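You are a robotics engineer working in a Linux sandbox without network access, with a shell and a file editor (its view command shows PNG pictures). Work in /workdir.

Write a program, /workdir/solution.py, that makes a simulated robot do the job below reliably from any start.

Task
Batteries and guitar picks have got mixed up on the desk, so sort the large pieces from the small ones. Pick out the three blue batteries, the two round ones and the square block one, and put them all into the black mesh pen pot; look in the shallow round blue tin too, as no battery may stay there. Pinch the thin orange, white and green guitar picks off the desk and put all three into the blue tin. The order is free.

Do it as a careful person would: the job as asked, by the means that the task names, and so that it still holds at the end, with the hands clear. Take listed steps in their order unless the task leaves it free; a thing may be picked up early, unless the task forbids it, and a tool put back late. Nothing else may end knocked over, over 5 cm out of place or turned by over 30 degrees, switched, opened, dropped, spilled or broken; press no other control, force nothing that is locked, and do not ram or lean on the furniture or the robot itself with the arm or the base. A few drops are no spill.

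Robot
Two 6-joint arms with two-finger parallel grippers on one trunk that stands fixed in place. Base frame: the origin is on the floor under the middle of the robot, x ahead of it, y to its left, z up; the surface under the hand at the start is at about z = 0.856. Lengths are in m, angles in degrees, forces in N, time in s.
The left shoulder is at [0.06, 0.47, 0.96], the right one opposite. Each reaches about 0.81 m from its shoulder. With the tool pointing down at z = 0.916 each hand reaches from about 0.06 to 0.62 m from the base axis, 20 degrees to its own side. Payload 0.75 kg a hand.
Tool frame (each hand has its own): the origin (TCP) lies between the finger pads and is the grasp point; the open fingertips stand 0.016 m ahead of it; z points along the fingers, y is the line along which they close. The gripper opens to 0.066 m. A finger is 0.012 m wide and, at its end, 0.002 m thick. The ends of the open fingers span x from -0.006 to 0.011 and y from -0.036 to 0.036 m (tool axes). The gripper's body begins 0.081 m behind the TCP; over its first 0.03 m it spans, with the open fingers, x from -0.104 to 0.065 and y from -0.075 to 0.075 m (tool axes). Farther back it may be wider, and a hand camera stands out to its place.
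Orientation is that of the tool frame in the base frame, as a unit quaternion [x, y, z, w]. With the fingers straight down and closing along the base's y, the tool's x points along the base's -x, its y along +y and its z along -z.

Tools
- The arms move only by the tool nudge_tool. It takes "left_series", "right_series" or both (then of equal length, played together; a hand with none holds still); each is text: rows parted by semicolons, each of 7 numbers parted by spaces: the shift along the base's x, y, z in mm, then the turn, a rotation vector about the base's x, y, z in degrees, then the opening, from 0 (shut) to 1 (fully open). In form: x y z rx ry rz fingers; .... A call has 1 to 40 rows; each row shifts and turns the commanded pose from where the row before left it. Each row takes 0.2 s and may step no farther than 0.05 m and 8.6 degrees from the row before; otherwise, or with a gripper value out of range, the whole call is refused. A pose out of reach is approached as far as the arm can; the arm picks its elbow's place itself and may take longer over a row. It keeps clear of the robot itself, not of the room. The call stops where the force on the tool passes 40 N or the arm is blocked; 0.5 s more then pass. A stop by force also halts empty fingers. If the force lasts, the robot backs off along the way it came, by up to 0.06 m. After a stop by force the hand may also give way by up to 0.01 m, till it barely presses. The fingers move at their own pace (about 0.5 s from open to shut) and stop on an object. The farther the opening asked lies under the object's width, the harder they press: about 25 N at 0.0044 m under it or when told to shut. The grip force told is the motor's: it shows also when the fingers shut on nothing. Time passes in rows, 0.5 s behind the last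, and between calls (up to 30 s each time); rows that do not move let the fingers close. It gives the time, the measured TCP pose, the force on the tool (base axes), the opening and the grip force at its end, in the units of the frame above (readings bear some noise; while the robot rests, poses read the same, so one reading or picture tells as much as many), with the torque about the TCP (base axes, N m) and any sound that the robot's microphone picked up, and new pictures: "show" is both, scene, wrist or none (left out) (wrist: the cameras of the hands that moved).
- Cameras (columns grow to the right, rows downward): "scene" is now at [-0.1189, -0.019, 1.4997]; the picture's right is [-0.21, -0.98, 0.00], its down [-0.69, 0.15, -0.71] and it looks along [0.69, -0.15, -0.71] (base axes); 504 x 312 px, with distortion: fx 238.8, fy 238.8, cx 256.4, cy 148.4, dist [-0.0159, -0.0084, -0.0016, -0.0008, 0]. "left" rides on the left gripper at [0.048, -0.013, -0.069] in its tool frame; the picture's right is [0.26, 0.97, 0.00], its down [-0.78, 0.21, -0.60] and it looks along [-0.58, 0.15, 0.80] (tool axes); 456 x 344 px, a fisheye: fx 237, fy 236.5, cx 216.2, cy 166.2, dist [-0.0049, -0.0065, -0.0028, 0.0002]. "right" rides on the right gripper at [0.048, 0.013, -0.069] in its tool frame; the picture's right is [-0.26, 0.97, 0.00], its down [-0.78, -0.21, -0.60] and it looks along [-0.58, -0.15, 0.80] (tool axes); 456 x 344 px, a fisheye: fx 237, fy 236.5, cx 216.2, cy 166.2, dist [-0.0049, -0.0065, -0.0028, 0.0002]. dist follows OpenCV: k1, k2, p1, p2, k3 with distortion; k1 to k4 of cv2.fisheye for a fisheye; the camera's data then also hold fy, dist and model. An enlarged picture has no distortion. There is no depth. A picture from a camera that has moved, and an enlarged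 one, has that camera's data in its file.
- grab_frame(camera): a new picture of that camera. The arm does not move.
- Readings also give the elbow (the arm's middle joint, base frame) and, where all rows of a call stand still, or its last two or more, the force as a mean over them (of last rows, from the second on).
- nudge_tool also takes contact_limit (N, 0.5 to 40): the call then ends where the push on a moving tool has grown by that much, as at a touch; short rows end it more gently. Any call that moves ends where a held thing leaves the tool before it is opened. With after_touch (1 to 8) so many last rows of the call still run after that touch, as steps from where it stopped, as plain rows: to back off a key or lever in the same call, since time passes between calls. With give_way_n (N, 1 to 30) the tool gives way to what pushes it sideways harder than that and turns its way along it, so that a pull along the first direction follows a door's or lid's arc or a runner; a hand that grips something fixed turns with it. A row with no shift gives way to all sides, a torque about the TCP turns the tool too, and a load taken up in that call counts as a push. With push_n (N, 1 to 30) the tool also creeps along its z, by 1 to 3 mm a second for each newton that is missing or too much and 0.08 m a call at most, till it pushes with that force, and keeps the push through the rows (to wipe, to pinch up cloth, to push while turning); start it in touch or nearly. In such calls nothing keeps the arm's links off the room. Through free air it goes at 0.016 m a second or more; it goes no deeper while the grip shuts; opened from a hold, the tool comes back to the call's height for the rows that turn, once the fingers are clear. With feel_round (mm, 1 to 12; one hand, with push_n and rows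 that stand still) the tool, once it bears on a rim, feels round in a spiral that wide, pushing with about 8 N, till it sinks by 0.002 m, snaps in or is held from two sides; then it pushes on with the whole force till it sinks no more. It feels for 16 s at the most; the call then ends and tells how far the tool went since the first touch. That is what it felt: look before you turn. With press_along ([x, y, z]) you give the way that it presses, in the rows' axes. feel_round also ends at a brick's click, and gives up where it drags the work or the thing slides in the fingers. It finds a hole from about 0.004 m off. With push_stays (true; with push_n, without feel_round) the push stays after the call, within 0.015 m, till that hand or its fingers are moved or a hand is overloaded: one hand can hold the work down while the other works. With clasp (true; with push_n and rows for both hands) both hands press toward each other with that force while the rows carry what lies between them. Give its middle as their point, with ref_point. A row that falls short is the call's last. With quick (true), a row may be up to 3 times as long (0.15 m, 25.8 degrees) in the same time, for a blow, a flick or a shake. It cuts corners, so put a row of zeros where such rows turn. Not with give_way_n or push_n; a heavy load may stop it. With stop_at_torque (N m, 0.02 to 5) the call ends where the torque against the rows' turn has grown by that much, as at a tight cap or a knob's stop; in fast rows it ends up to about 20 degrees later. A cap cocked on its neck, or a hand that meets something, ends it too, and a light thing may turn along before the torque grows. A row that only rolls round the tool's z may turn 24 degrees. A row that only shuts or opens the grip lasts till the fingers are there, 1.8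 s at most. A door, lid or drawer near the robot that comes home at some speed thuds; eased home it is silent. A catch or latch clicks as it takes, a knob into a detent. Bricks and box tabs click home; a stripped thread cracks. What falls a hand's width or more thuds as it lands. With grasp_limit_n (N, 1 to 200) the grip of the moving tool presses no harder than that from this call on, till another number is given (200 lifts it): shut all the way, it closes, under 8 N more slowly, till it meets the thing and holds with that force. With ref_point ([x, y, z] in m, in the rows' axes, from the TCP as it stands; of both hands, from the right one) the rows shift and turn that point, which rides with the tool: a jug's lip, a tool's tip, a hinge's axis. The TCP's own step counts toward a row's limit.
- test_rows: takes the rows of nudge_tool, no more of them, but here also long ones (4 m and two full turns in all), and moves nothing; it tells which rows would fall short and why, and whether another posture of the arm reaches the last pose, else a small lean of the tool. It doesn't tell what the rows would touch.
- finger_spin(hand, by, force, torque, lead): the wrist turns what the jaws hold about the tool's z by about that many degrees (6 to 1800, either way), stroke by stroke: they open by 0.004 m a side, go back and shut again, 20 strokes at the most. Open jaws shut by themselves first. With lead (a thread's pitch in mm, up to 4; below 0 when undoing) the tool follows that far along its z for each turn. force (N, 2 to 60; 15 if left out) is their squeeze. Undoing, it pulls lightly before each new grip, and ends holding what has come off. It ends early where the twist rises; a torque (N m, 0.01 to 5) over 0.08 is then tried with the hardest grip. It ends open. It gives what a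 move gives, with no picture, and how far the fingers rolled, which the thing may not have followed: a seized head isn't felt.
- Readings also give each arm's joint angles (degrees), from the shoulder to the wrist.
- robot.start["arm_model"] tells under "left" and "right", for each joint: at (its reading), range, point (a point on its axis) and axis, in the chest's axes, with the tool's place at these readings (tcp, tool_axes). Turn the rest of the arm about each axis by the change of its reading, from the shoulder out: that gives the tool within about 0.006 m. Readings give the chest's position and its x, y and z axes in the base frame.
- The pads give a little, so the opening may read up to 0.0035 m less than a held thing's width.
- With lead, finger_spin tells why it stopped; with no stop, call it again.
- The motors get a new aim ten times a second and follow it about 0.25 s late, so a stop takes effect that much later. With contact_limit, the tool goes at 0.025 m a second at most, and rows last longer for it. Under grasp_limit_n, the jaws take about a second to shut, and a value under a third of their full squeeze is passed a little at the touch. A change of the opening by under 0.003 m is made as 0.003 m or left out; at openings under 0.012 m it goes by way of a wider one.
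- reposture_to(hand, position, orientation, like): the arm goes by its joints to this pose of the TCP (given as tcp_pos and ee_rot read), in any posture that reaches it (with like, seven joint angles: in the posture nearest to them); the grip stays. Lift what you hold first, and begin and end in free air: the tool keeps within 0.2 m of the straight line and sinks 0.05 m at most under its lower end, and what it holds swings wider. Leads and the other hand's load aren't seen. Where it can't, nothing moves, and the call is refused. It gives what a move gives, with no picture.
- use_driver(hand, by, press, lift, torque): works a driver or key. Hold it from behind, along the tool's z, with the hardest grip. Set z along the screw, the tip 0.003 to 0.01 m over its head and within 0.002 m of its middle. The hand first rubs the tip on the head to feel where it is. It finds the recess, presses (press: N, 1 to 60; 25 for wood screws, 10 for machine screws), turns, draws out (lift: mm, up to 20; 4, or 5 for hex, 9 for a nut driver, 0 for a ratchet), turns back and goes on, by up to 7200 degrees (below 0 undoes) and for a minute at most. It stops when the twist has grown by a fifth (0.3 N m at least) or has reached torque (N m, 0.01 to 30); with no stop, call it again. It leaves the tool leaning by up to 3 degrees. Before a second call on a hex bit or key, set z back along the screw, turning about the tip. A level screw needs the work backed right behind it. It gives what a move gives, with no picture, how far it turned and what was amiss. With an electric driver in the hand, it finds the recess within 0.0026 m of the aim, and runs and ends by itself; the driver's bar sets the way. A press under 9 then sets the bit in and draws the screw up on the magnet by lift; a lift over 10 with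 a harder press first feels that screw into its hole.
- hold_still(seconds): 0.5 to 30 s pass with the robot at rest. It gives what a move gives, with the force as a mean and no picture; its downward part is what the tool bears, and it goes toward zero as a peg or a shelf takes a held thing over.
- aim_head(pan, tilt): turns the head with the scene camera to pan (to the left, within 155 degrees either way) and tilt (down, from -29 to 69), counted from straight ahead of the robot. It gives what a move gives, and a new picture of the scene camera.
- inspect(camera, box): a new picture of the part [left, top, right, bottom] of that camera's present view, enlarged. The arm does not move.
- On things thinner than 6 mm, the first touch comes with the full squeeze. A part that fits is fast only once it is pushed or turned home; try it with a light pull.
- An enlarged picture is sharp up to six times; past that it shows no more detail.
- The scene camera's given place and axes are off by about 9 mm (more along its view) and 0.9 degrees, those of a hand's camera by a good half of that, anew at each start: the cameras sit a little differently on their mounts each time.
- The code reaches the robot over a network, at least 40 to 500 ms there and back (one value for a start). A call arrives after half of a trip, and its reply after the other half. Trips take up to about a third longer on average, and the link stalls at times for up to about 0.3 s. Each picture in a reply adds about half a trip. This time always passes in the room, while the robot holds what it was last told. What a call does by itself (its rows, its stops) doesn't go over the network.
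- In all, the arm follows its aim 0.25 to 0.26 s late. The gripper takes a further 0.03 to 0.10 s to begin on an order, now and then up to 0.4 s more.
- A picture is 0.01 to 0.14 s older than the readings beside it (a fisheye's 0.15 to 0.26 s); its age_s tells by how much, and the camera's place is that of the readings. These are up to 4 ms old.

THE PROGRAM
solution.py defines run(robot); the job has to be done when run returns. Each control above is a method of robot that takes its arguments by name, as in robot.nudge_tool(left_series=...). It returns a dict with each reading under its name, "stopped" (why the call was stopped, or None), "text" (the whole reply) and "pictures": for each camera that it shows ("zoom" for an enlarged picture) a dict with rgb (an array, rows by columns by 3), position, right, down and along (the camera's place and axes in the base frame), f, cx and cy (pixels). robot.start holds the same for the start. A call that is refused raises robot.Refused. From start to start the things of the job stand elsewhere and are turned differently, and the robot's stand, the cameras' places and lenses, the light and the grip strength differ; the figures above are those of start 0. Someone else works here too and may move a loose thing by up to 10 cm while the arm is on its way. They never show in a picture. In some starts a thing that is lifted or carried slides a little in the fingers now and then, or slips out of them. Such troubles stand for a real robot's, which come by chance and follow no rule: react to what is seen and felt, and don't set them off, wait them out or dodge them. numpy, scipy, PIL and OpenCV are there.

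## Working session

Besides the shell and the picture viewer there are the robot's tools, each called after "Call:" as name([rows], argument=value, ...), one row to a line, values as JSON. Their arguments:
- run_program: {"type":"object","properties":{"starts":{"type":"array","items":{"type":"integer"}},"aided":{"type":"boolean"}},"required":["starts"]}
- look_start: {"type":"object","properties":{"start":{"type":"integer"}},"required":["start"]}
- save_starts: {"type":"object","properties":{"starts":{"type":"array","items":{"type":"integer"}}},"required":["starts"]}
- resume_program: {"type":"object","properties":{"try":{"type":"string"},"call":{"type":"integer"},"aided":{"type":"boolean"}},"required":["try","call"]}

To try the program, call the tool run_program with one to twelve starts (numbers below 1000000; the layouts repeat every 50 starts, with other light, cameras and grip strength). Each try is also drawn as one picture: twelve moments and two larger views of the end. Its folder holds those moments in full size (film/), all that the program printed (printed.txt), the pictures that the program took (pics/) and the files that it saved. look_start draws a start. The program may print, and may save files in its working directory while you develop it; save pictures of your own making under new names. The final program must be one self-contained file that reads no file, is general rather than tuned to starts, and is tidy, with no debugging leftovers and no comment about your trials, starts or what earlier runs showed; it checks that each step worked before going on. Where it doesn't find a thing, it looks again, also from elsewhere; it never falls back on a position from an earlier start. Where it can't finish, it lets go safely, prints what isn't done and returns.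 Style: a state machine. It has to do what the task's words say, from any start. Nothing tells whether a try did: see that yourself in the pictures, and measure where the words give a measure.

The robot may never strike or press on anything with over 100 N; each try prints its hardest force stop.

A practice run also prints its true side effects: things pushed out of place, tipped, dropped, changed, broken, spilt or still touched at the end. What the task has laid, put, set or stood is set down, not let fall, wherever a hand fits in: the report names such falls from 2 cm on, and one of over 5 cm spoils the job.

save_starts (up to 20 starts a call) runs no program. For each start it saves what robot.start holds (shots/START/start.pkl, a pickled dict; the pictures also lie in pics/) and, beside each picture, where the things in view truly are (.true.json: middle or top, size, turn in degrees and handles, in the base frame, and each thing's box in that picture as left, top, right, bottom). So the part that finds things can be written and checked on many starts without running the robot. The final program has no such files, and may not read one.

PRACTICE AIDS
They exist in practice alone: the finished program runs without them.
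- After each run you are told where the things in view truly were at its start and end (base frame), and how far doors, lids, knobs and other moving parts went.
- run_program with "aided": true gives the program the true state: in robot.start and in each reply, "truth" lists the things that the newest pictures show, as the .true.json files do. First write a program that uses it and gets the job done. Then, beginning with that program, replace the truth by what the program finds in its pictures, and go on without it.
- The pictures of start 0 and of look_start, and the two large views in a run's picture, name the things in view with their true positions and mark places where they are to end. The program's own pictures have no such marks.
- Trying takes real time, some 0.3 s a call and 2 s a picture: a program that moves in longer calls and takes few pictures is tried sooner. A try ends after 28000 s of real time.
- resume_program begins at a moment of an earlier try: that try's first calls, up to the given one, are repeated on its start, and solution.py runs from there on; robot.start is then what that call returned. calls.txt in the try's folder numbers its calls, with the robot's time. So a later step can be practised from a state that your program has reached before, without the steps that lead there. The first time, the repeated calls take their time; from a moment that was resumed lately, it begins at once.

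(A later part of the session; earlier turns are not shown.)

View /workdir/runs/010_start0/film.png

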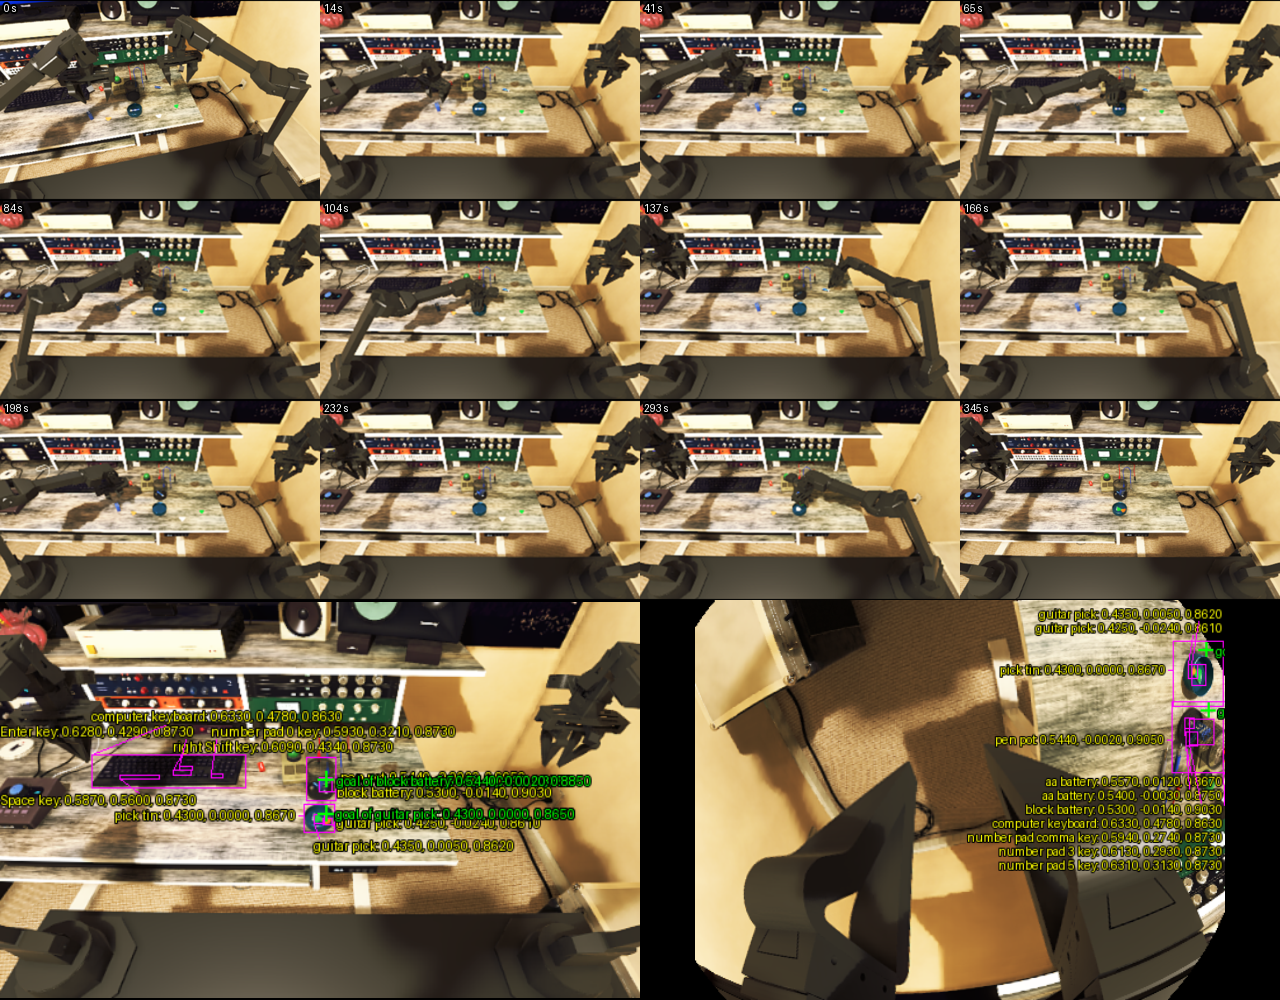

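```bash
cd /workdir && wc -l src/* && cut -c1-190 runs/010_start0/trace.txt | sed -n 1,130p
```

```text
  267 src/1_base.py
  263 src/2_things.py
  288 src/3_arm.py
  218 src/4_plan.py
  364 src/5_job.py
 1400 total
[1] == PREPARE t=1
[2]   l travel tip [350.3 472.2 247.5] err [0.3 2.2 3.5] rot [-0.8  0.6  0. ] F [14.6  0.   9.5] w 66.1
[3]   r travel tip [ 349.6 -468.5  245.1] err [-0.4  1.5  1.1] rot [0.9 0.7 0.2] F [14.9  0.8  9.6] w 66.1
[10]     fix 197 shift [-17.3  21.7  -0.3] turn [ 2.6  1.5 -1.6]
[10]   l travel tip [360.8 213.8 131. ] err [-19.2  23.8  -4. ] rot [ 3.1  1.6 -1.4] F [-10.    9.2  -2.9] w 66.1
[11]   calibrate True [ 49.9 -14.  -86.2]
[12]     fix 201 shift [-13.4  20.8  -1.2] turn [ 2.4  1.4 -1.7]
[13]   l travel tip [351.7 466.8 244.9] err [ 1.7 -3.2  0.9] rot [-0.5 -0.3 -0.2] F [13.8 -2.   5.4] w 66.1
[14]     fix 150 shift [-25.4   8.6   6.4] turn [0.1 2.7 3.7]
[14]   r travel tip [ 352.2 -186.5  139. ] err [-27.8   3.5   4. ] rot [-0.5  2.4  3.3] F [-11.4 -11.2  -3.6] w 66.1
[15]   calibrate True [ 53.9  13.4 -94.5]
[16]     fix 148 shift [-18.5  12.3  -3.3] turn [-0.1  2.6  3.8]
[16]   tilt [-0.69, -0.62, 0.0]
[16] == SURVEY t=22
[17]   r travel tip [ 352.4 -467.6  244.1] err [2.4 2.4 0.1] rot [ 0.4 -0.1  0.2] F [15.3  0.6  6.6] w 66.1
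[23]     ['tin0(424.1,10.6,0;0.95)', 'block0(423.2,236.0,31;0.98)', 'white0(366.2,-110.8,64;1.00)', 'green0(416.0,-222.2,306;0.99)', 'orang0(402.3,150.0,57;0.97)', 'round0(586.8,-146.6,66;0.
[23] == CHOOSE t=27
[23] == SEARCH t=27
[24]     fix 141 shift [-5.3 15.2 -3.3] turn [ 2.4  0.5 -1. ]
[24]   l travel tip [441.3  62.  126.9] err [ 6.5 -4.1 -8.1] rot [ 0.5 -1.2  0.8] F [-14.   17.2  -4.9] w 66.1
[24]     ['tin0(424.1,10.6,0;0.95)', 'block0(423.2,236.0,31;0.98)', 'white0(366.2,-110.8,64;1.00)', 'green0(416.0,-222.2,306;0.99)', 'orang0(402.3,150.0,57;0.97)', 'round0(586.8,-146.6,66;0.
[24] == CHOOSE t=34
[24] == SEARCH t=34
[25]     fix None shift [-5.3 15.2 -3.3] turn [ 2.4  0.5 -1. ]
[25]   swing [[433, 72, 154], [550, 147, 135]]
[25]   l travel tip [549.4 147.  133. ] err [-1.1  0.1 -2. ] rot [-0.1  0.4 -0.4] F [-22.6  14.1  -6.5] w 66.1
[25]     ['tin0(424.1,10.6,0;0.95)', 'block0(423.2,236.0,31;0.98)', 'white0(366.2,-110.8,64;1.00)', 'green0(416.0,-222.2,306;0.99)', 'orang0(402.3,150.0,57;0.97)', 'round0(586.8,-146.6,66;0.
[25] == CHOOSE t=37
[25] == SEARCH t=37
[26]     fix 200 shift [-6.5 13.6 -1.5] turn [ 1.9  1.2 -1.5]
[26]   swing [[505, 176, 142], [399, 278, 137]]
[26]   l travel tip [399.1 278.  141.4] err [-0.9 -2.   6.4] rot [-0.4  0.6 -0.2] F [15.6 -9.6  3.8] w 66.1
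[26]     ['tin0(424.1,10.6,0;0.95)', 'block0(423.2,236.0,31;0.98)', 'white0(366.2,-110.8,64;1.00)', 'green0(416.0,-222.2,306;0.99)', 'orang0(402.3,150.0,57;0.97)', 'round0(586.8,-146.6,66;0.
[26] == CHOOSE t=41
[26] == SEARCH t=41
[27]     fix 137 shift [-8.  12.3 -2.3] turn [ 1.8  1.3 -1.2]
[27]   l travel tip [547.6 277.8 131.4] err [-2.4 -2.2 -3.6] rot [0.1 0.1 0.3] F [-22.8   9.   -7.1] w 66.1
[27]     ['tin0(424.1,10.6,0;0.95)', 'block0(423.2,236.0,31;0.98)', 'white0(366.2,-110.8,64;1.00)', 'green0(416.0,-222.2,306;0.99)', 'orang0(402.3,150.0,57;0.97)', 'round0(586.8,-146.6,66;0.
[27] == CHOOSE t=44
[27] == SEARCH t=44
[28]   l travel tip [353.9 469.4 250.7] err [ 3.9 -0.6  6.7] rot [-0.5 -0.9 -0.1] F [13.4 -1.7  7.2] w 66.1
[29]     fix 169 shift [-6.   1.2 -2.9] turn [-1.8  2.   3.6]
[29]   r travel tip [451.8 -71.9 129.6] err [ 11.8 -11.9  -5.4] rot [-2.5 -0.8 -0.2] F [-15.7 -16.3  -5.6] w 66.1
[29]     ['pen p0(536.4,9.8,0;0.81)', 'tin0(424.1,10.6,0;0.95)', 'block0(423.2,236.0,31;0.98)', 'white0(366.2,-110.8,64;1.00)', 'green0(416.0,-222.2,306;0.99)', 'orang0(402.3,150.0,57;0.97)'
[29] == CHOOSE t=52
[29]     round0(424.3,5.2,92;0.82) left c7.4 lean13 roll8 st563 z7 op28
[29] == APPROACH t=52
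[30]   r travel tip [ 351.8 -469.3  251. ] err [1.8 0.7 7. ] rot [ 0.8 -0.4 -0.3] F [14.9 -0.1  7.3] w 66.1
[31]     fix 115 shift [-3.2 16.8 -3. ] turn [ 2.2 -0.  -1. ]
[31]   l travel tip [404.4  38.9 130. ] err [ 2.6  6.5 -8. ] rot [ 1.  -0.5  0.3] F [-14.6  20.4  -6.9] w 28.1
[31]     seen round0(424.3,5.2,92;0.82) -> round0(424.1,1.9,90;0.72)
[32]   l travel tip [412.7  18.6  66.8] err [-2.9  0.5 -0.7] rot [-0.3  0.3 -0.1] F [ 2.4 -4.4  7.1] w 28.1
[32]     round0(424.1,1.9,90;0.72) left c2.4 lean17 roll8 st552 z7 op28
[32] == GRASP t=65
[33]     fix 97 shift [-4.  15.7 -4.1] turn [ 2.2 -0.4 -1.3]
[33]   l glide tip [418.4  12.6  45.4] err [ 0.  -0.1 -2.1] rot [-0.1 -0.5 -0.4] F [-14.3  18.8  -1.5] w 28.1
[33]     seen round0(424.1,1.9,90;0.72) -> round0(423.6,-1.7,90;0.49)
[34]     fix 84 shift [-4.  16.3 -4.2] turn [ 2.2 -0.2 -1.4]
[34]   l glide tip [420.7   4.1  26.5] err [-0.1  0.3 -1. ] rot [0.1 0.4 0.2] F [-10.8  13.1  -0.1] w 28.1
[34]     seen round0(423.6,-1.7,90;0.49) -> None
[35]   l glide tip [418.2   9.4  39.3] err [ 0.2  0.3 -8.2] rot [ 0.7  0.3 -0.1] F [ 16.7 -21.8  -1.9] w 28.1
[35] == SURVEY t=71
[36]   swing [[368, 72, 109], [350, 470, 244]]
[36]   l travel tip [354.1 468.5 263.7] err [ 4.1 -1.5 19.7] rot [ 1.4 -0.9 -0.4] F [14.9 -1.2  8.1] w 28.1
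[42]     ['tin0(424.1,10.6,0;0.95)', 'block0(423.2,236.0,31;0.98)', 'white0(366.2,-110.8,64;1.00)', 'green0(416.0,-222.2,306;0.99)', 'orang0(402.3,150.0,57;0.97)', 'round0(586.8,-146.6,66;0.
[42] == CHOOSE t=76
[42] == SEARCH t=76
[43]     fix 142 shift [-5.6 15.2 -3.1] turn [ 2.2  0.4 -1.1]
[43]   l travel tip [433.1  62.7 127.9] err [-3.7 -1.  -7.1] rot [0.9 0.5 1.1] F [-17.1  21.9  -8.9] w 66.1
[43]     ['tin0(424.1,10.6,0;0.95)', 'block0(423.2,236.0,31;0.98)', 'white0(366.2,-110.8,64;1.00)', 'green0(416.0,-222.2,306;0.99)', 'orang0(402.3,150.0,57;0.97)', 'round0(586.8,-146.6,66;0.
[43] == CHOOSE t=84
[43] == SEARCH t=84
[44]     fix 90 shift [-7.1 12.9 -4.3] turn [ 2.3  0.7 -1. ]
[44]   swing [[423, 70, 153], [548, 145, 134]]
[44]   l travel tip [549.7 143.9 132. ] err [-0.2 -3.4 -3. ] rot [-0.   0.2 -0.5] F [-6.6  3.7  0.9] w 66.1
[44]     ['pen p0(536.6,11.3,0;0.73)', 'tin0(424.1,10.6,0;0.95)', 'block0(423.2,236.0,31;0.98)', 'white0(366.2,-110.8,64;1.00)', 'green0(416.0,-222.2,306;0.99)', 'orang0(402.3,150.0,57;0.97)
[44] == CHOOSE t=87
[44]     round0(424.3,5.2,92;0.81) left c7.5 lean13 roll8 st563 z7 op28
[44] == APPROACH t=87
[45]     fix 110 shift [-3.6 16.7 -2.9] turn [ 2.1 -0.2 -1. ]
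[45]   swing [[543, 155, 160], [405, 37, 139]]
[45]   l travel tip [402.9  39.9 136.7] err [ 1.8  6.6 -1.3] rot [0.  0.9 0.2] F [ 6.4 -6.7  6.7] w 28.1
[45]     seen round0(424.3,5.2,92;0.81) -> round0(424.1,1.8,91;0.72)
[46]   l travel tip [413.8  18.4  69.9] err [-1.6  0.5  2.4] rot [-0.2 -0.2 -0.1] F [ 3.7 -4.7  6.5] w 28.1
[46]     round0(424.1,1.8,91;0.72) left c2.4 lean17 roll8 st553 z7 op28
[46] == GRASP t=95
[47]     fix 94 shift [-3.9 16.2 -4.3] turn [ 2.2 -0.2 -1.4]
[47]   l glide tip [417.9  11.7  46.1] err [-0.4 -0.9 -1.4] rot [ 0.1  0.3 -0.4] F [-12.2  15.5  -0.5] w 28.1
[47]     seen round0(424.1,1.8,91;0.72) -> round0(423.8,-1.9,87;0.44)
[48]     fix 80 shift [-4.1 15.8 -4.3] turn [ 2.1 -0.2 -1.4]
[48]   l glide tip [420.9   3.1  28. ] err [-0.3 -0.6  0.5] rot [-0.2 -0.1 -0.1] F [-11.9  13.7   0.8] w 28.1
[48]     seen round0(423.8,-1.9,87;0.44) -> round0(424.3,-2.6,93;0.36)
[49]     fix 63 shift [-3.9 16.  -3.8] turn [ 2.2 -0.1 -1.4]
[49]   l glide tip [423.5   0.8  15.4] err [ 0.5  1.3 -0.1] rot [ 0.3 -0.2  0.1] F [-12.3  17.1   0.7] w 28.1
[49]     seen round0(424.3,-2.6,93;0.36) -> round0(424.5,-2.4,87;0.43)
[50]   l glide tip [423.2  -3.1   7.7] err [-1.3 -0.7  0.2] rot [-0.1  0.2  0.1] F [-16.7  19.4   0.6] w 28.1
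[51]   fingers 0.0 -> 13.3
[52]   l glide tip [418.8  10.2  36.1] err [ -0.6   1.5 -11.4] rot [ 1.   0.5 -0.3] F [ 13.9 -16.4  -2.5] w 13.3
[52] == CARRY t=106
[53]     fix None shift [-3.9 16.  -3.8] turn [ 2.2 -0.1 -1.4]
[53]   swing [[398, 36, 127], [524, 23, 153]]
[53]   l travel tip [525.9  22.1 157. ] err [ 1.9 -1.3  4. ] rot [ 1.  -0.9  1.4] F [ 7.2 -7.   6.2] w 13.3
[53]     seen pen p0(536.6,11.3,0;0.73) -> pen p0(542.3,11.1,0;0.70)
[53]     pen p0(542.3,11.1,0;0.70) left c5.6 lean50 roll0 st542 z100 op21
[53] == RELEASE t=111
[54]   l travel tip [544.2   9.4 146.6] err [-1.   1.1  3. ] rot [-0.3 -0.2 -0.3] F [ 4.1 -5.7  7.5] w 13.0
[55]     fix None shift [-3.9 16.  -3.8] turn [ 2.2 -0.1 -1.4]
[55]   l glide tip [545.3   7.3 134.4] err [ 0.1 -1.   0.8] rot [-0.3 -0.3 -0. ] F [ 2.  -1.7  5.9] w 13.0
[55]     seen pen p0(542.3,11.1,0;0.70) -> pen p0(540.5,14.1,0;0.83)
[56]   l glide tip [543.2  12.3 112.3] err [-0.2  1.  -0.8] rot [ 0.2  0.5 -0. ] F [ 3.  -4.5  6.6] w 13.0
[57]   l glide tip [544.   11.2 100.9] err [ 0.6 -0.1  1.4] rot [ 0.3 -0.4  0. ] F [ 3.4 -3.7  6.7] w 13.0
[58]   fingers 21.3 -> 21.2
[59]   l glide tip [543.5  11.2 122.5] err [  0.   -0.1 -11.1] rot [0.6 0.9 0.1] F [-2.8  0.5 -9.8] w 21.2
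[60]     fix 50 shift [-4.3 12.2 -6.3] turn [ 2.8  0.4 -1. ]
[60]   l travel tip [539.9  11.7 137.3] err [ 1.1 -4.  -1.5] rot [0.7 0.3 0.4] F [ 18.2 -17.    1.3] w 21.2
[60]     seen pen p0(540.5,14.1,0;0.83) -> pen p0(537.3,14.8,0;0.71)
[60] == CHOOSE t=123
[60]     round0(586.8,-146.6,66;0.96) right c7.8 lean25 roll0 st547 z3 op28
[60] == APPROACH t=123
[61]   l travel tip [351.5 468.8 266.6] err [ 1.5 -1.2 22.6] rot [-0.5 -1.9 -0.1] F [11.1 -0.7  5.3] w 21.2
[62]     fix 197 shift [-7.8  6.5 -3.8] turn [-0.5  1.2  4.6]
[62]   r travel tip [ 556.3 -198.9  129.6] err [-5.2  4.7 -7.5] rot [1.7 0.3 0.8] F [-18.6  -8.9  -4.1] w 28.1
[62]     seen round0(586.8,-146.6,66;0.96) -> round0(585.2,-148.4,69;0.88)
[62]     seen pen p0(540.5,14.1,0;0.83) -> unseen
[63]   r travel tip [ 573.9 -175.3   62.8] err [-1.1 -0.9 -0.7] rot [-0.2 -0.3  0.2] F [-18.1  -9.5  -0.9] w 28.1
[63]     round0(585.2,-148.4,69;0.88) right c0.8 lean25 roll0 st550 z3 op28
[63] == GRASP t=135
[64]     fix 199 shift [-7.6  6.  -3.5] turn [-0.5  1.3  4.4]
[64]   r glide tip [ 577.3 -165.8   43.2] err [-1.2 -0.1 -0.3] rot [0.3 0.2 0. ] F [-21.1  -9.6  -0.8] w 28.1
[64]     seen round0(585.2,-148.4,69;0.88) -> round0(585.7,-147.1,65;0.82)
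```

```bash
cd /workdir && ls && ls runs && wc -l src/* dev/* && cat src/1_base.py
```

```text
dev
pics
runs
shots
solution.py
src
start0
003_start0
004_start0
005_start0
006_start0
007_start0
008_start0
009_start1
009_start2
009_start4
009_start5
009_start6
009_start7
010_start0
     267 src/1_base.py
     263 src/2_things.py
     288 src/3_arm.py
     218 src/4_plan.py
     364 src/5_job.py
      42 dev/base.py
       4 dev/build.sh
     115 dev/core.py
      18 dev/d1.py
      13 dev/d2.py
      12 dev/d3.py
      43 dev/e1.py
      11 dev/e2.py
      38 dev/e3.py
      26 dev/e4.py
      31 dev/e5.py
      24 dev/e6.py
      10 dev/kin.py
     381 dev/lay.png
      26 dev/lay.py
       9 dev/lib.py
      11 dev/ls.py
   11389 dev/m1.png
       8 dev/m1.py
    7973 dev/m2.png
      13 dev/m2.py
    8164 dev/m3.png
      14 dev/m3.py
       9 dev/mont.py
      25 dev/p1.py
   10169 dev/t.png
      41 dev/t1.py
    7139 dev/t2.png
      40 dev/t2.py
    7280 dev/t3.png
      14 dev/t3.py
      20 dev/t4.py
      11 dev/tile.py
     163 dev/vis.py
      66 dev/wrap.py
   54752 total
"""Sort the batteries into the pen pot and the guitar picks into the tin.

The head camera's enlarged pictures are merged into a map of the desk, and the things are found
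on it by fitting their outlines. The arms' readings are too far off to pinch a pick, so each hand
finds its true pose by matching the desk's grain in its own camera against the map. A state
machine (class Job) fetches one thing after the other and checks every step.

Lengths are in metres and angles in radians. A hand's pose is the point between the ends of its
fingertips together with the tool's axes, both in the map's frame.
"""
import math
from collections import Counter
from dataclasses import dataclass, replace
from enum import Enum, auto
from itertools import product
from typing import Callable, NamedTuple

import cv2
import numpy as np
from scipy.optimize import least_squares
from scipy.spatial.transform import Rotation

DEG = math.pi / 180
DESK = 0.856
UP = np.array([0.0, 0.0, 1.0])


# ---------------------------------------------------------------------------------------------
# Geometry and pictures

def rotation(vector):
    return cv2.Rodrigues(np.asarray(vector, float))[0]


def rotation_vector(matrix):
    return Rotation.from_matrix(matrix).as_rotvec()


def angle_between(a, b):
    return math.acos(np.clip((np.trace(a @ b.T) - 1) / 2, -1, 1))


def distance(a, b):
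    return float(np.linalg.norm(np.subtract(a, b)))


def blur(image, sigma):
    return cv2.GaussianBlur(image, (0, 0), sigma)


def sample(image, pixels, outside=np.nan):
    """The image's values at an array (rows, columns, 2) of pixel positions."""
    return cv2.remap(image, pixels.astype(np.float32), None, cv2.INTER_LINEAR, borderValue=(outside,) * 3)


class View:
    """A picture with its camera's pose and lens (pinhole, or fisheye where `bend` is given)."""

    def __init__(self, rgb, eye, axes, focal, centre, bend=None):
        self.rgb = rgb.astype(np.float32)
        self.eye, self.axes = np.array(eye, float), axes
        self.focal, self.centre, self.bend = np.array(focal), np.array(centre), bend
        self.clear = np.ones(rgb.shape[:2], bool)

    @classmethod
    def of(cls, picture):
        u, _, vt = np.linalg.svd(np.stack([picture["right"], picture["down"], picture["along"]], 1))
        bend = picture["dist"] if picture.get("model") == "fisheye" else None
        return cls(picture["rgb"], picture["position"], u @ vt, (picture["f"], picture.get("fy", picture["f"])),
                   (picture["cx"], picture["cy"]), bend)

    def stretch(self, angle):
        square = angle * angle
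        return 1 + square * np.polyval(self.bend[::-1], square)

    def project(self, points):
        ray = (points - self.eye) @ self.axes
        if self.bend is None:
            return ray[..., :2] / np.maximum(ray[..., 2:], 1e-6) * self.focal + self.centre
        side = np.hypot(ray[..., :1], ray[..., 1:2]) + 1e-12
        angle = np.minimum(np.arctan2(side, ray[..., 2:]), 1.5)
        return ray[..., :2] / side * angle * self.stretch(angle) * self.focal + self.centre

    def bearing(self, pixels):
        """Unit rays through pixels, in the camera's axes."""
        flat = (np.asarray(pixels, float) - self.centre) / self.focal
        radius = np.linalg.norm(flat, axis=-1, keepdims=True) + 1e-12
        angle = np.arctan(radius)
        if self.bend is not None:
            for _ in range(6):
                angle = radius / self.stretch(angle)
        return np.concatenate([flat / radius * np.sin(angle), np.cos(angle)], -1)

    def on_level(self, pixels, z=DESK):
        return meet_level(self.eye, self.bearing(pixels) @ self.axes.T, z)

    def silhouette(self, points, margin):
        """Mask of the pixels that a convex body covers, grown by a margin in pixels."""
        mask = np.zeros(self.clear.shape, np.uint8)
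        hull = cv2.convexHull(np.round(self.project(points)).astype(np.int32))
        cv2.fillConvexPoly(mask, hull, 1)
        cv2.polylines(mask, [hull], True, 1, 2 * margin + 1)
        return mask > 0


def meet_level(eye, rays, z=DESK):
    """Where rays from the eye meet a level plane below it."""
    return eye + rays * (z - eye[2]) / np.minimum(rays[..., 2:], -0.02)


class Grid:
    """A raster on the desk; its rows run with x and its columns with y."""

    def __init__(self, corner, shape, pitch):
        self.corner, self.shape, self.pitch = np.array(corner), shape, pitch

    def place(self, cells):
        xy = self.corner + np.asarray(cells, float)[..., ::-1] * self.pitch
        return np.concatenate([xy, np.full(xy.shape[:-1] + (1,), DESK)], -1)

    def points(self):
        return self.place(np.stack(np.meshgrid(np.arange(self.shape[1]), np.arange(self.shape[0])), -1))

    def view(self, rgb, eye):
        """A picture on this raster, as the view of a camera at the eye that looks straight down."""
        axes = np.array([[0.0, 1, 0], [1, 0, 0], [0, 0, -1]])
        focal = (eye[2] - DESK) / self.pitch
        return View(rgb, eye, axes, (focal, focal), (eye[:2] - self.corner)[::-1] / self.pitch)


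# ---------------------------------------------------------------------------------------------
# The map of the desk, and finding a hand's camera on it

def grain(gray, valid):
    """The fine pattern of a picture, freed from light and shadow."""
    weight = valid.astype(np.float32)

    def smooth(image, sigma):
        return blur(image * weight, sigma) / np.maximum(blur(weight, sigma), 1e-3)

    level = np.log(np.where(valid, gray, 0) + 20)
    detail = (smooth(level, 0.8) - smooth(level, 5)) * weight
    return detail / np.sqrt(smooth(detail ** 2, 10) + 0.012 ** 2)


def peak_offset(before, peak, after):
    return (before - after) / (2 * (before - 2 * peak + after) - 1e-9)


class DeskMap:
    """The desk from above at a millimetre a cell, as the head camera sees it."""

    GRID = Grid((0.26, -0.47), (560, 940), 0.001)
    POINTS = GRID.points()

    def __init__(self, robot):
        self.robot = robot
        self.tilt = np.eye(3)
        self.scene = View.of(robot.aim_head(pan=0, tilt=45)["pictures"]["scene"])
        self.tiles = self.view = self.grain = self.known = None

    def photograph(self):
        corners = self.scene.project(np.array(list(product((0.28, 0.78), (-0.42, 0.40), (DESK,)))))
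        low, high = corners.min(0), corners.max(0)
        size = (high - low) / (3, 2) + 10
        self.tiles = []
        for left, top in product(*(np.linspace(low[k], high[k] - size[k], 3 - k) for k in (0, 1))):
            box = [float(edge) for edge in (left, top, left + size[0], top + size[1])]
            self.tiles.append(View.of(self.robot.inspect(camera="scene", box=box)["pictures"]["zoom"]))
        self.merge()

    def merge(self):
        total, weights = 0, 0
        eye = self.tiles[0].eye
        for tile in self.tiles:
            pixels = tile.project(eye + (self.POINTS - eye) @ self.tilt)
            inset = np.minimum(pixels, np.array(tile.clear.shape[::-1]) - 1 - pixels).min(-1)
            weight = np.clip(inset - 1, 0, 40).astype(np.float32)
            total, weights = total + sample(tile.rgb, pixels, 0) * weight[..., None], weights + weight
        self.view = self.GRID.view(total / np.maximum(weights, 1e-6)[..., None], eye)
        self.view.clear = weights > 0

    def learn_grain(self):
        self.known = self.view.clear
        self.grain = grain(self.view.rgb.mean(2), self.known)

    def match(self, view, search, half, count, least):
        """Pairs of a pixel of a hand's view and the place on the map that has the same grain."""
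        centre = (view.eye[:2] + 0.05 * view.axes[:2, 2] - self.GRID.corner) / self.GRID.pitch
        (top, left), (bottom, right) = np.clip([centre - 300, centre + 300], 0, self.GRID.shape).astype(int)
        points = self.POINTS[top:bottom, left:right]
        pixels = view.project(points)
        gray = sample(np.where(view.clear, blur(view.rgb.mean(2), 0.6), np.nan), pixels)
        footprint = ((points - view.eye) ** 2).sum(2) / (view.eye[2] - DESK) / view.focal[0]
        valid = np.isfinite(gray) & (footprint < 0.0035)
        pattern = grain(gray, valid)
        valid &= self.known[top:bottom, left:right]
        whole = cv2.erode(valid.astype(np.uint8), np.ones((2 * half + 1,) * 2, np.uint8), borderValue=0)
        cells = np.argwhere(whole[::10, ::10]) * 10
        seen, places = [], []
        for row, col in cells[np.linspace(0, len(cells) - 1, min(count, len(cells))).astype(int)]:
            patch = pattern[row - half:row + half + 1, col - half:col + half + 1]
            reach = half + search
            first_row, first_col = max(0, top + row - reach), max(0, left + col - reach)
            window = self.grain[first_row:top + row + reach + 1, first_col:left + col + reach + 1]
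            scores = cv2.matchTemplate(window, patch, cv2.TM_CCOEFF_NORMED)
            _, best, _, (u, v) = cv2.minMaxLoc(scores)
            if best > least and 0 < u < scores.shape[1] - 1 and 0 < v < scores.shape[0] - 1:
                seen.append(pixels[row, col])
                places.append((first_col + half + u + peak_offset(*scores[v, u - 1:u + 2]),
                               first_row + half + v + peak_offset(*scores[v - 1:v + 2, u])))
        return np.reshape(seen, (-1, 2)), self.GRID.place(np.reshape(places, (-1, 2)))

    @staticmethod
    def misfit(view, rays, places, change):
        """How far the rays land from their places once the view is turned and shifted."""
        axes = rotation(change[:3]) @ view.axes
        return (meet_level(view.eye + change[3:], rays @ axes.T) - places)[:, :2]

    def adjust(self, view, pixels, places, tolerance):
        """Move the view so that the pixels fall on their places; returns the errors left."""
        rays = view.bearing(pixels)

        def residuals(change):
            errors = self.misfit(view, rays, places, change).ravel() / tolerance
            return np.concatenate([errors, change[:3] / 0.1, change[3:] / 0.03])

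        change = least_squares(residuals, np.zeros(6), loss="cauchy", x_scale=[1, 1, 1, 0.1, 0.1, 0.1]).x
        errors = np.linalg.norm(self.misfit(view, rays, places, change), axis=1)
        view.axes, view.eye = rotation(change[:3]) @ view.axes, view.eye + change[3:]
        return errors

    def locate(self, view):
        """Correct the pose of a hand's view. Returns the matched pairs, or None if they are too few."""
        before = view.eye, view.axes
        pixels, places = self.match(view, search=45, half=18, count=120, least=0.35)
        if len(pixels) < 8:
            return None
        guess = view.on_level(pixels)
        agree = cv2.findHomography(guess[:, :2] * 1000, places[:, :2] * 1000, cv2.RANSAC, 3.0, maxIters=3000)[1]
        agree = agree.ravel() > 0
        self.adjust(view, pixels[agree], places[agree], 0.004)
        for search in (8, 4):
            pixels, places = self.match(view, search, half=12, count=250, least=0.45)
            good = self.adjust(view, pixels, places, 0.001) < 0.0015
            if good.sum() < 20 or good.mean() < 0.5:
                view.eye, view.axes = before
                return None
        return pixels[good], places[good]

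    def level(self, sightings):
        """Find the head camera's error in tilt from located hand views, as (view, pixels, places)."""
        eye = self.view.eye
        rays = [view.bearing(pixels) for view, pixels, _ in sightings]

        def residuals(x):
            tilt = rotation([x[0], x[1], 0])
            return 1000 * np.concatenate([
                self.misfit(view, ray, meet_level(eye, (places - eye) @ tilt.T), change).ravel()
                for (view, _, places), ray, change in zip(sightings, rays, x[2:].reshape(-1, 6))])

        x = least_squares(residuals, np.zeros(2 + 6 * len(rays)), loss="cauchy", f_scale=0.5, x_scale="jac").x
        self.tilt = rotation([x[0], x[1], 0]) @ self.tilt
        self.merge()
        self.learn_grain()
```

```bash
cd /workdir && cat src/2_things.py
```

```text
# ---------------------------------------------------------------------------------------------
# The things of the job, and finding them in a view

@dataclass(frozen=True, eq=False)
class Shape:
    """One way that a thing can rest, in its own frame, which has its origin under its middle."""

    face: np.ndarray         # corners of the convex part that bears the thing's colour
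    body: np.ndarray         # corners of all that it may take up
    half: tuple              # seen from above it fits in this rectangle ...
    radius: float            # ... grown by this radius
    yaws: int = 1            # steps of 15 degrees until it looks the same again
    grips: tuple = ()        # (direction to close along, width there, cost)
    grip_height: float = 0.0

    @property
    def height(self):
        return self.body[:, 2].max()


def ring(radius, count=32):
    angles = np.linspace(0, 2 * math.pi, count, endpoint=False)
    return radius * np.stack([np.cos(angles), np.sin(angles)], 1)


def prism(outline, *heights):
    return np.array([(x, y, z) for x, y in outline for z in heights])


def cup_shape(foot, rim, height):
    corners = np.vstack([prism(ring(foot), 0), prism(ring(rim), height)])
    return Shape(corners, corners, (0, 0), rim)


def cell_shape():
    """A round battery is known by its blue sleeve; its bare cap may be at either end."""
    def rod(length):
        return prism(ring(0.007, 16) + (0, 0.007), -length / 2, length / 2)[:, [2, 0, 1]]

    return Shape(rod(0.037), rod(0.060), (0.023, 0), 0.007, 12, ((90 * DEG, 0.014, 0),), 0.0035)


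def block_shape(length, width, height, grip_height):
    outline = np.array(list(product((-0.5, 0.5), repeat=2))) * (length, width)
    grips = ((90 * DEG, width, 0), (0, length, 0.5 if length < 0.03 else 6))
    return Shape(prism(outline, 0, height), prism(outline * 1.05, 0, height + 0.003),
                 (length / 2, width / 2), 0.001, 12, grips, grip_height)


def pick_shape(side):
    """A pick on one side (1) or the other (-1). It is pinched between an edge and the corner opposite."""
    radii = np.array([17.5, 13.9, 11.2, 9.8, 9.3, 9.4, 10.4, 12.3, 15.0, 15.3, 13.8, 12.3,
                      11.6, 12.0, 12.7, 13.1, 13.3, 12.8, 11.9, 11.0, 10.6, 11.0, 12.1, 14.7]) / 1000
    corners = prism(ring(1, 24) * radii[:, None] * (1, side), 0, 0.0012)
    grips = ((side * 65 * DEG, 0.0225, 0), (side * 122 * DEG, 0.026, 0.4), (0, 0.029, 1.5))
    return Shape(corners, corners, (0, 0), 0.015, 24, grips)


@dataclass(frozen=True, eq=False)
class Kind:
    name: str
    shapes: tuple
    colour: Callable         # a measure made of red, green and blue ...
    level: float             # ... that is over this on the thing
    step: float              # ... and lower by this much or more around it
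    spot: tuple              # size and height of the patch that stands out most
    slack: float             # how far that patch may be off the thing's middle
    least: float             # the score that counts as found
    plain: bool = False      # it has one even colour
    count: int = 1


def darkness(red, green, blue):
    return -np.log(red + green + blue + 40)


def tealness(red, green, blue):
    return (green + blue - 2 * red) / (green + blue + 30)


def blueness(red, green, blue):
    """High on the batteries' blue, but not on the tin's, which is greener."""
    return (blue - np.maximum(red, green) - 0.5 * np.abs(green - red)) / (np.maximum(blue, red) + 25)


def pick_kind(name, colour, level, step):
    return Kind(name + " pick", (pick_shape(-1), pick_shape(1)), colour, level, step, (0.004, 0), 0.006, 0.7, True)


POT = Kind("pen pot", (cup_shape(0.0395, 0.041, 0.0995),), darkness, -6.0, 0.3, (0.016, 0), 0.01, 0.6)
TIN = Kind("tin", (cup_shape(0.040, 0.040, 0.022),), tealness, 0.2, 0.25, (0.02, 0.011), 0.01, 0.6)
CELL = Kind("round battery", (cell_shape(),), blueness, 0.08, 0.15, (0.007, 0.007), 0.014, 0.6, count=2)
BLOCK = Kind("block battery", (block_shape(0.026, 0.017, 0.045, 0.028), block_shape(0.045, 0.026, 0.017, 0.005),
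                               block_shape(0.045, 0.017, 0.026, 0.008)),
             blueness, 0.1, 0.15, (0.011, 0.018), 0.02, 0.7)
BATTERIES = (CELL, BLOCK)
PICKS = (pick_kind("orange", lambda red, green, blue: 0.7 * red + 0.3 * green - blue, 50, 35),
         pick_kind("green", lambda red, green, blue: green - np.maximum(red, blue), 30, 40),
         pick_kind("white", lambda red, green, blue: np.minimum(blue, red + 15), 80, 16))
WALL = {POT: 0.005, TIN: 0.002}
TIN_FLOOR = DESK + 0.004


@dataclass(frozen=True, eq=False)
class Thing:
    kind: Kind
    shape: Shape
    place: np.ndarray        # under its middle
    yaw: float = 0.0
    score: float = 0.0

    def placed(self, points):
        return points @ rotation(UP * self.yaw).T + self.place

    def body(self):
        return self.placed(self.shape.body)

    def apart(self, other):
        return distance(self.place[:2], other.place[:2])

    def inside(self, cup):
        return cup is not None and self.apart(cup) < cup.shape.radius


def best_of(things):
    return max(things, key=lambda thing: thing.score, default=None)


class Finder:
    """Fits things of one kind to a view by the step in colour along their outline."""

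    SEED_PITCH = 0.002
    SEED_POINTS = Grid((0.27, -0.45), (235, 440), SEED_PITCH).points()

    def __init__(self, view, kind, pot=None, tin=None):
        self.view, self.kind, self.tin = view, kind, tin
        self.colour = blur(kind.colour(*cv2.split(view.rgb)), 0.6)
        self.colour[~view.clear] = np.nan
        self.image = self.colour.copy()
        if pot is not None and kind is not POT:
            self.image[view.silhouette(pot.body(), 1)] = np.nan

    def probes(self, thing):
        """Pixels on three rings (well inside, inside and outside the outline), and pixels per metre."""
        hull = cv2.convexHull(self.view.project(thing.placed(thing.shape.face)).astype(np.float32))[:, 0]
        sides = np.roll(hull, -1, 0) - hull
        lengths = np.hypot(*sides.T) + 1e-6
        ends = np.cumsum(lengths)
        stops = (np.arange(48) + 0.5) / 48 * ends[-1]
        side = np.searchsorted(ends, stops)
        along = sides[side] / lengths[side, None]
        edge = hull[side] + along * (stops - ends[side] + lengths[side])[:, None]
        depth = self.view.eye - thing.place
        scale = self.view.focal[0] / (depth[2] if self.view.bend is None else np.linalg.norm(depth))
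        outward = along[:, ::-1] * (1, -1) * max(1.4, 0.0012 * scale)
        return np.concatenate([edge - 2.5 * outward, edge - outward, edge + outward]), scale

    def rate(self, probes):
        """For each row of probes: near 1 on the thing, near 0 elsewhere or where most of it is hidden."""
        kind = self.kind
        deep, inside, outside = np.split(sample(self.image, probes), 3, axis=1)
        marks = np.tanh((inside - outside - 1.5 * kind.plain * np.abs(inside - deep)) / kind.step)
        seen = np.maximum(np.isfinite(marks).sum(1), 20)
        return np.nansum(marks, 1) / seen * np.minimum(2 * (deep > kind.level).sum(1) / seen, 1)

    def rated(self, thing):
        return replace(thing, score=float(self.rate(self.probes(thing)[0][None])[0]))

    def in_sight(self, thing):
        """The share of the thing's outline that the view can show."""
        return np.isfinite(sample(self.image, self.probes(thing)[0][None])).mean()

    def moved(self, thing, xy, yaw):
        in_tin = self.tin is not None and self.kind not in WALL and distance(xy, self.tin.place[:2]) < 0.036
        return replace(thing, place=np.append(xy, TIN_FLOOR if in_tin else DESK), yaw=yaw)

    def slide(self, thing, slack):
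        """The best place within the slack, without turning the thing."""
        probes, scale = self.probes(thing)
        steps = np.arange(-slack, slack + 1e-6, 0.002) * scale
        shifts = np.stack(np.meshgrid(steps, steps), -1).reshape(-1, 1, 2)
        scores = self.rate(probes + shifts)
        middle = thing.place + UP * thing.shape.height / 2
        place = self.view.on_level(self.view.project(middle) + shifts[scores.argmax(), 0], middle[2])
        return replace(self.moved(thing, place[:2], thing.yaw), score=scores.max())

    def polish(self, thing):
        best = self.rated(thing)
        moves = np.concatenate([np.eye(3), -np.eye(3)]) * (1, 1, 60)
        for step in (0.002, 0.001, 0.0005, 0.00025):
            for _ in range(6):
                better = best_of(self.rated(self.moved(best, best.place[:2] + move[:2], best.yaw + move[2]))
                                 for move in moves * step if best.shape.yaws > 1 or not move[2])
                if better.score <= best.score:
                    break
                best = better
        return best

    def refit(self, thing):
        """The thing again, close to where it is taken to be."""
        return best_of([self.polish(thing), self.polish(self.slide(thing, 0.008))])

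    def fits_at(self, xy):
        """For each shape of the kind, the best fit about a place."""
        fits = []
        for shape in self.kind.shapes:
            offsets = list(product((-0.016, 0, 0.016), repeat=2)) if shape.yaws == 1 else [(0, 0)]
            starts = (self.moved(Thing(self.kind, shape, None), np.add(xy, offset), k * 15 * DEG)
                      for offset in offsets for k in range(shape.yaws))
            fits.append(self.polish(best_of(self.slide(start, self.kind.slack) for start in starts)))
        return fits

    def seeds(self):
        """The places where the kind's colour stands out most."""
        view, kind, points = self.view, self.kind, self.SEED_POINTS
        plan = sample(self.image, view.project(points))
        valid = np.isfinite(plan) & (np.linalg.norm(points - view.eye, axis=2) < 3 * (view.eye[2] - DESK))
        plan = np.where(valid, np.maximum(plan, kind.level), np.float32(kind.level))
        sigma = kind.spot[0] / self.SEED_PITCH
        mean, around = blur(plan, sigma), blur(plan, 3 * sigma)
        if kind.plain:
            stands_out = mean - 0.4 * around - 2 * np.sqrt(np.maximum(blur(plan ** 2, sigma) - mean ** 2, 0))
        else:
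            stands_out = mean - around
        peaks = stands_out == cv2.dilate(stands_out, np.ones((int(4 * sigma) | 1,) * 2))
        peaks &= valid & (mean > kind.level + 0.03 * kind.step)
        best = points[peaks][np.argsort(-stands_out[peaks])[:10]]
        return meet_level(view.eye, best - view.eye, DESK + kind.spot[1])[:, :2]

    def is_cable(self, thing):
        """Whether a fit lies on a blue cable or its plug: little of it is blue, or a thin line runs on."""
        covered = self.image[self.view.silhouette(thing.placed(thing.shape.face), 0)]
        if (covered > self.kind.level).sum() < 0.3 * covered.size:
            return True
        for end in (-1, 1):
            along, across = np.meshgrid(np.linspace(0.026, 0.046, 11), np.linspace(-0.01, 0.01, 21))
            points = thing.placed(np.stack([end * along, across, np.full_like(along, 0.004)], -1))
            widths = (sample(self.colour, self.view.project(points)) > self.kind.level).sum(0)
            if thing.kind is CELL and ((widths > 0) & (widths < 11)).mean() > 0.7:
                return True
        return False

    def search(self):
        """All good fits of the kind in the view."""
        fits = [fit for xy in self.seeds() for fit in self.fits_at(xy) if fit.score > self.kind.least]
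        return [fit for fit in fits if not (self.kind in BATTERIES and self.is_cable(fit))]


def find_loose_things(view, kinds, pot, tin):
    """The batteries and picks of these kinds that a view shows outside the pot, each spot taken once."""
    def merit(fit):
        return fit.score + 0.12 * (fit.shape is BLOCK.shapes[0])

    found = []
    for fit in sorted((fit for kind in kinds for fit in Finder(view, kind, pot, tin).search()), key=merit)[::-1]:
        middle = np.round(view.project(fit.body().mean(0))).astype(int)
        column, row = np.clip(middle, 0, np.array(view.clear.shape[::-1]) - 1)
        taken = any(view.silhouette(other.placed(other.shape.face), 2)[row, column] for other in found)
        if not taken and not fit.inside(pot) and sum(other.kind is fit.kind for other in found) < fit.kind.count:
            found.append(fit)
    return found
```

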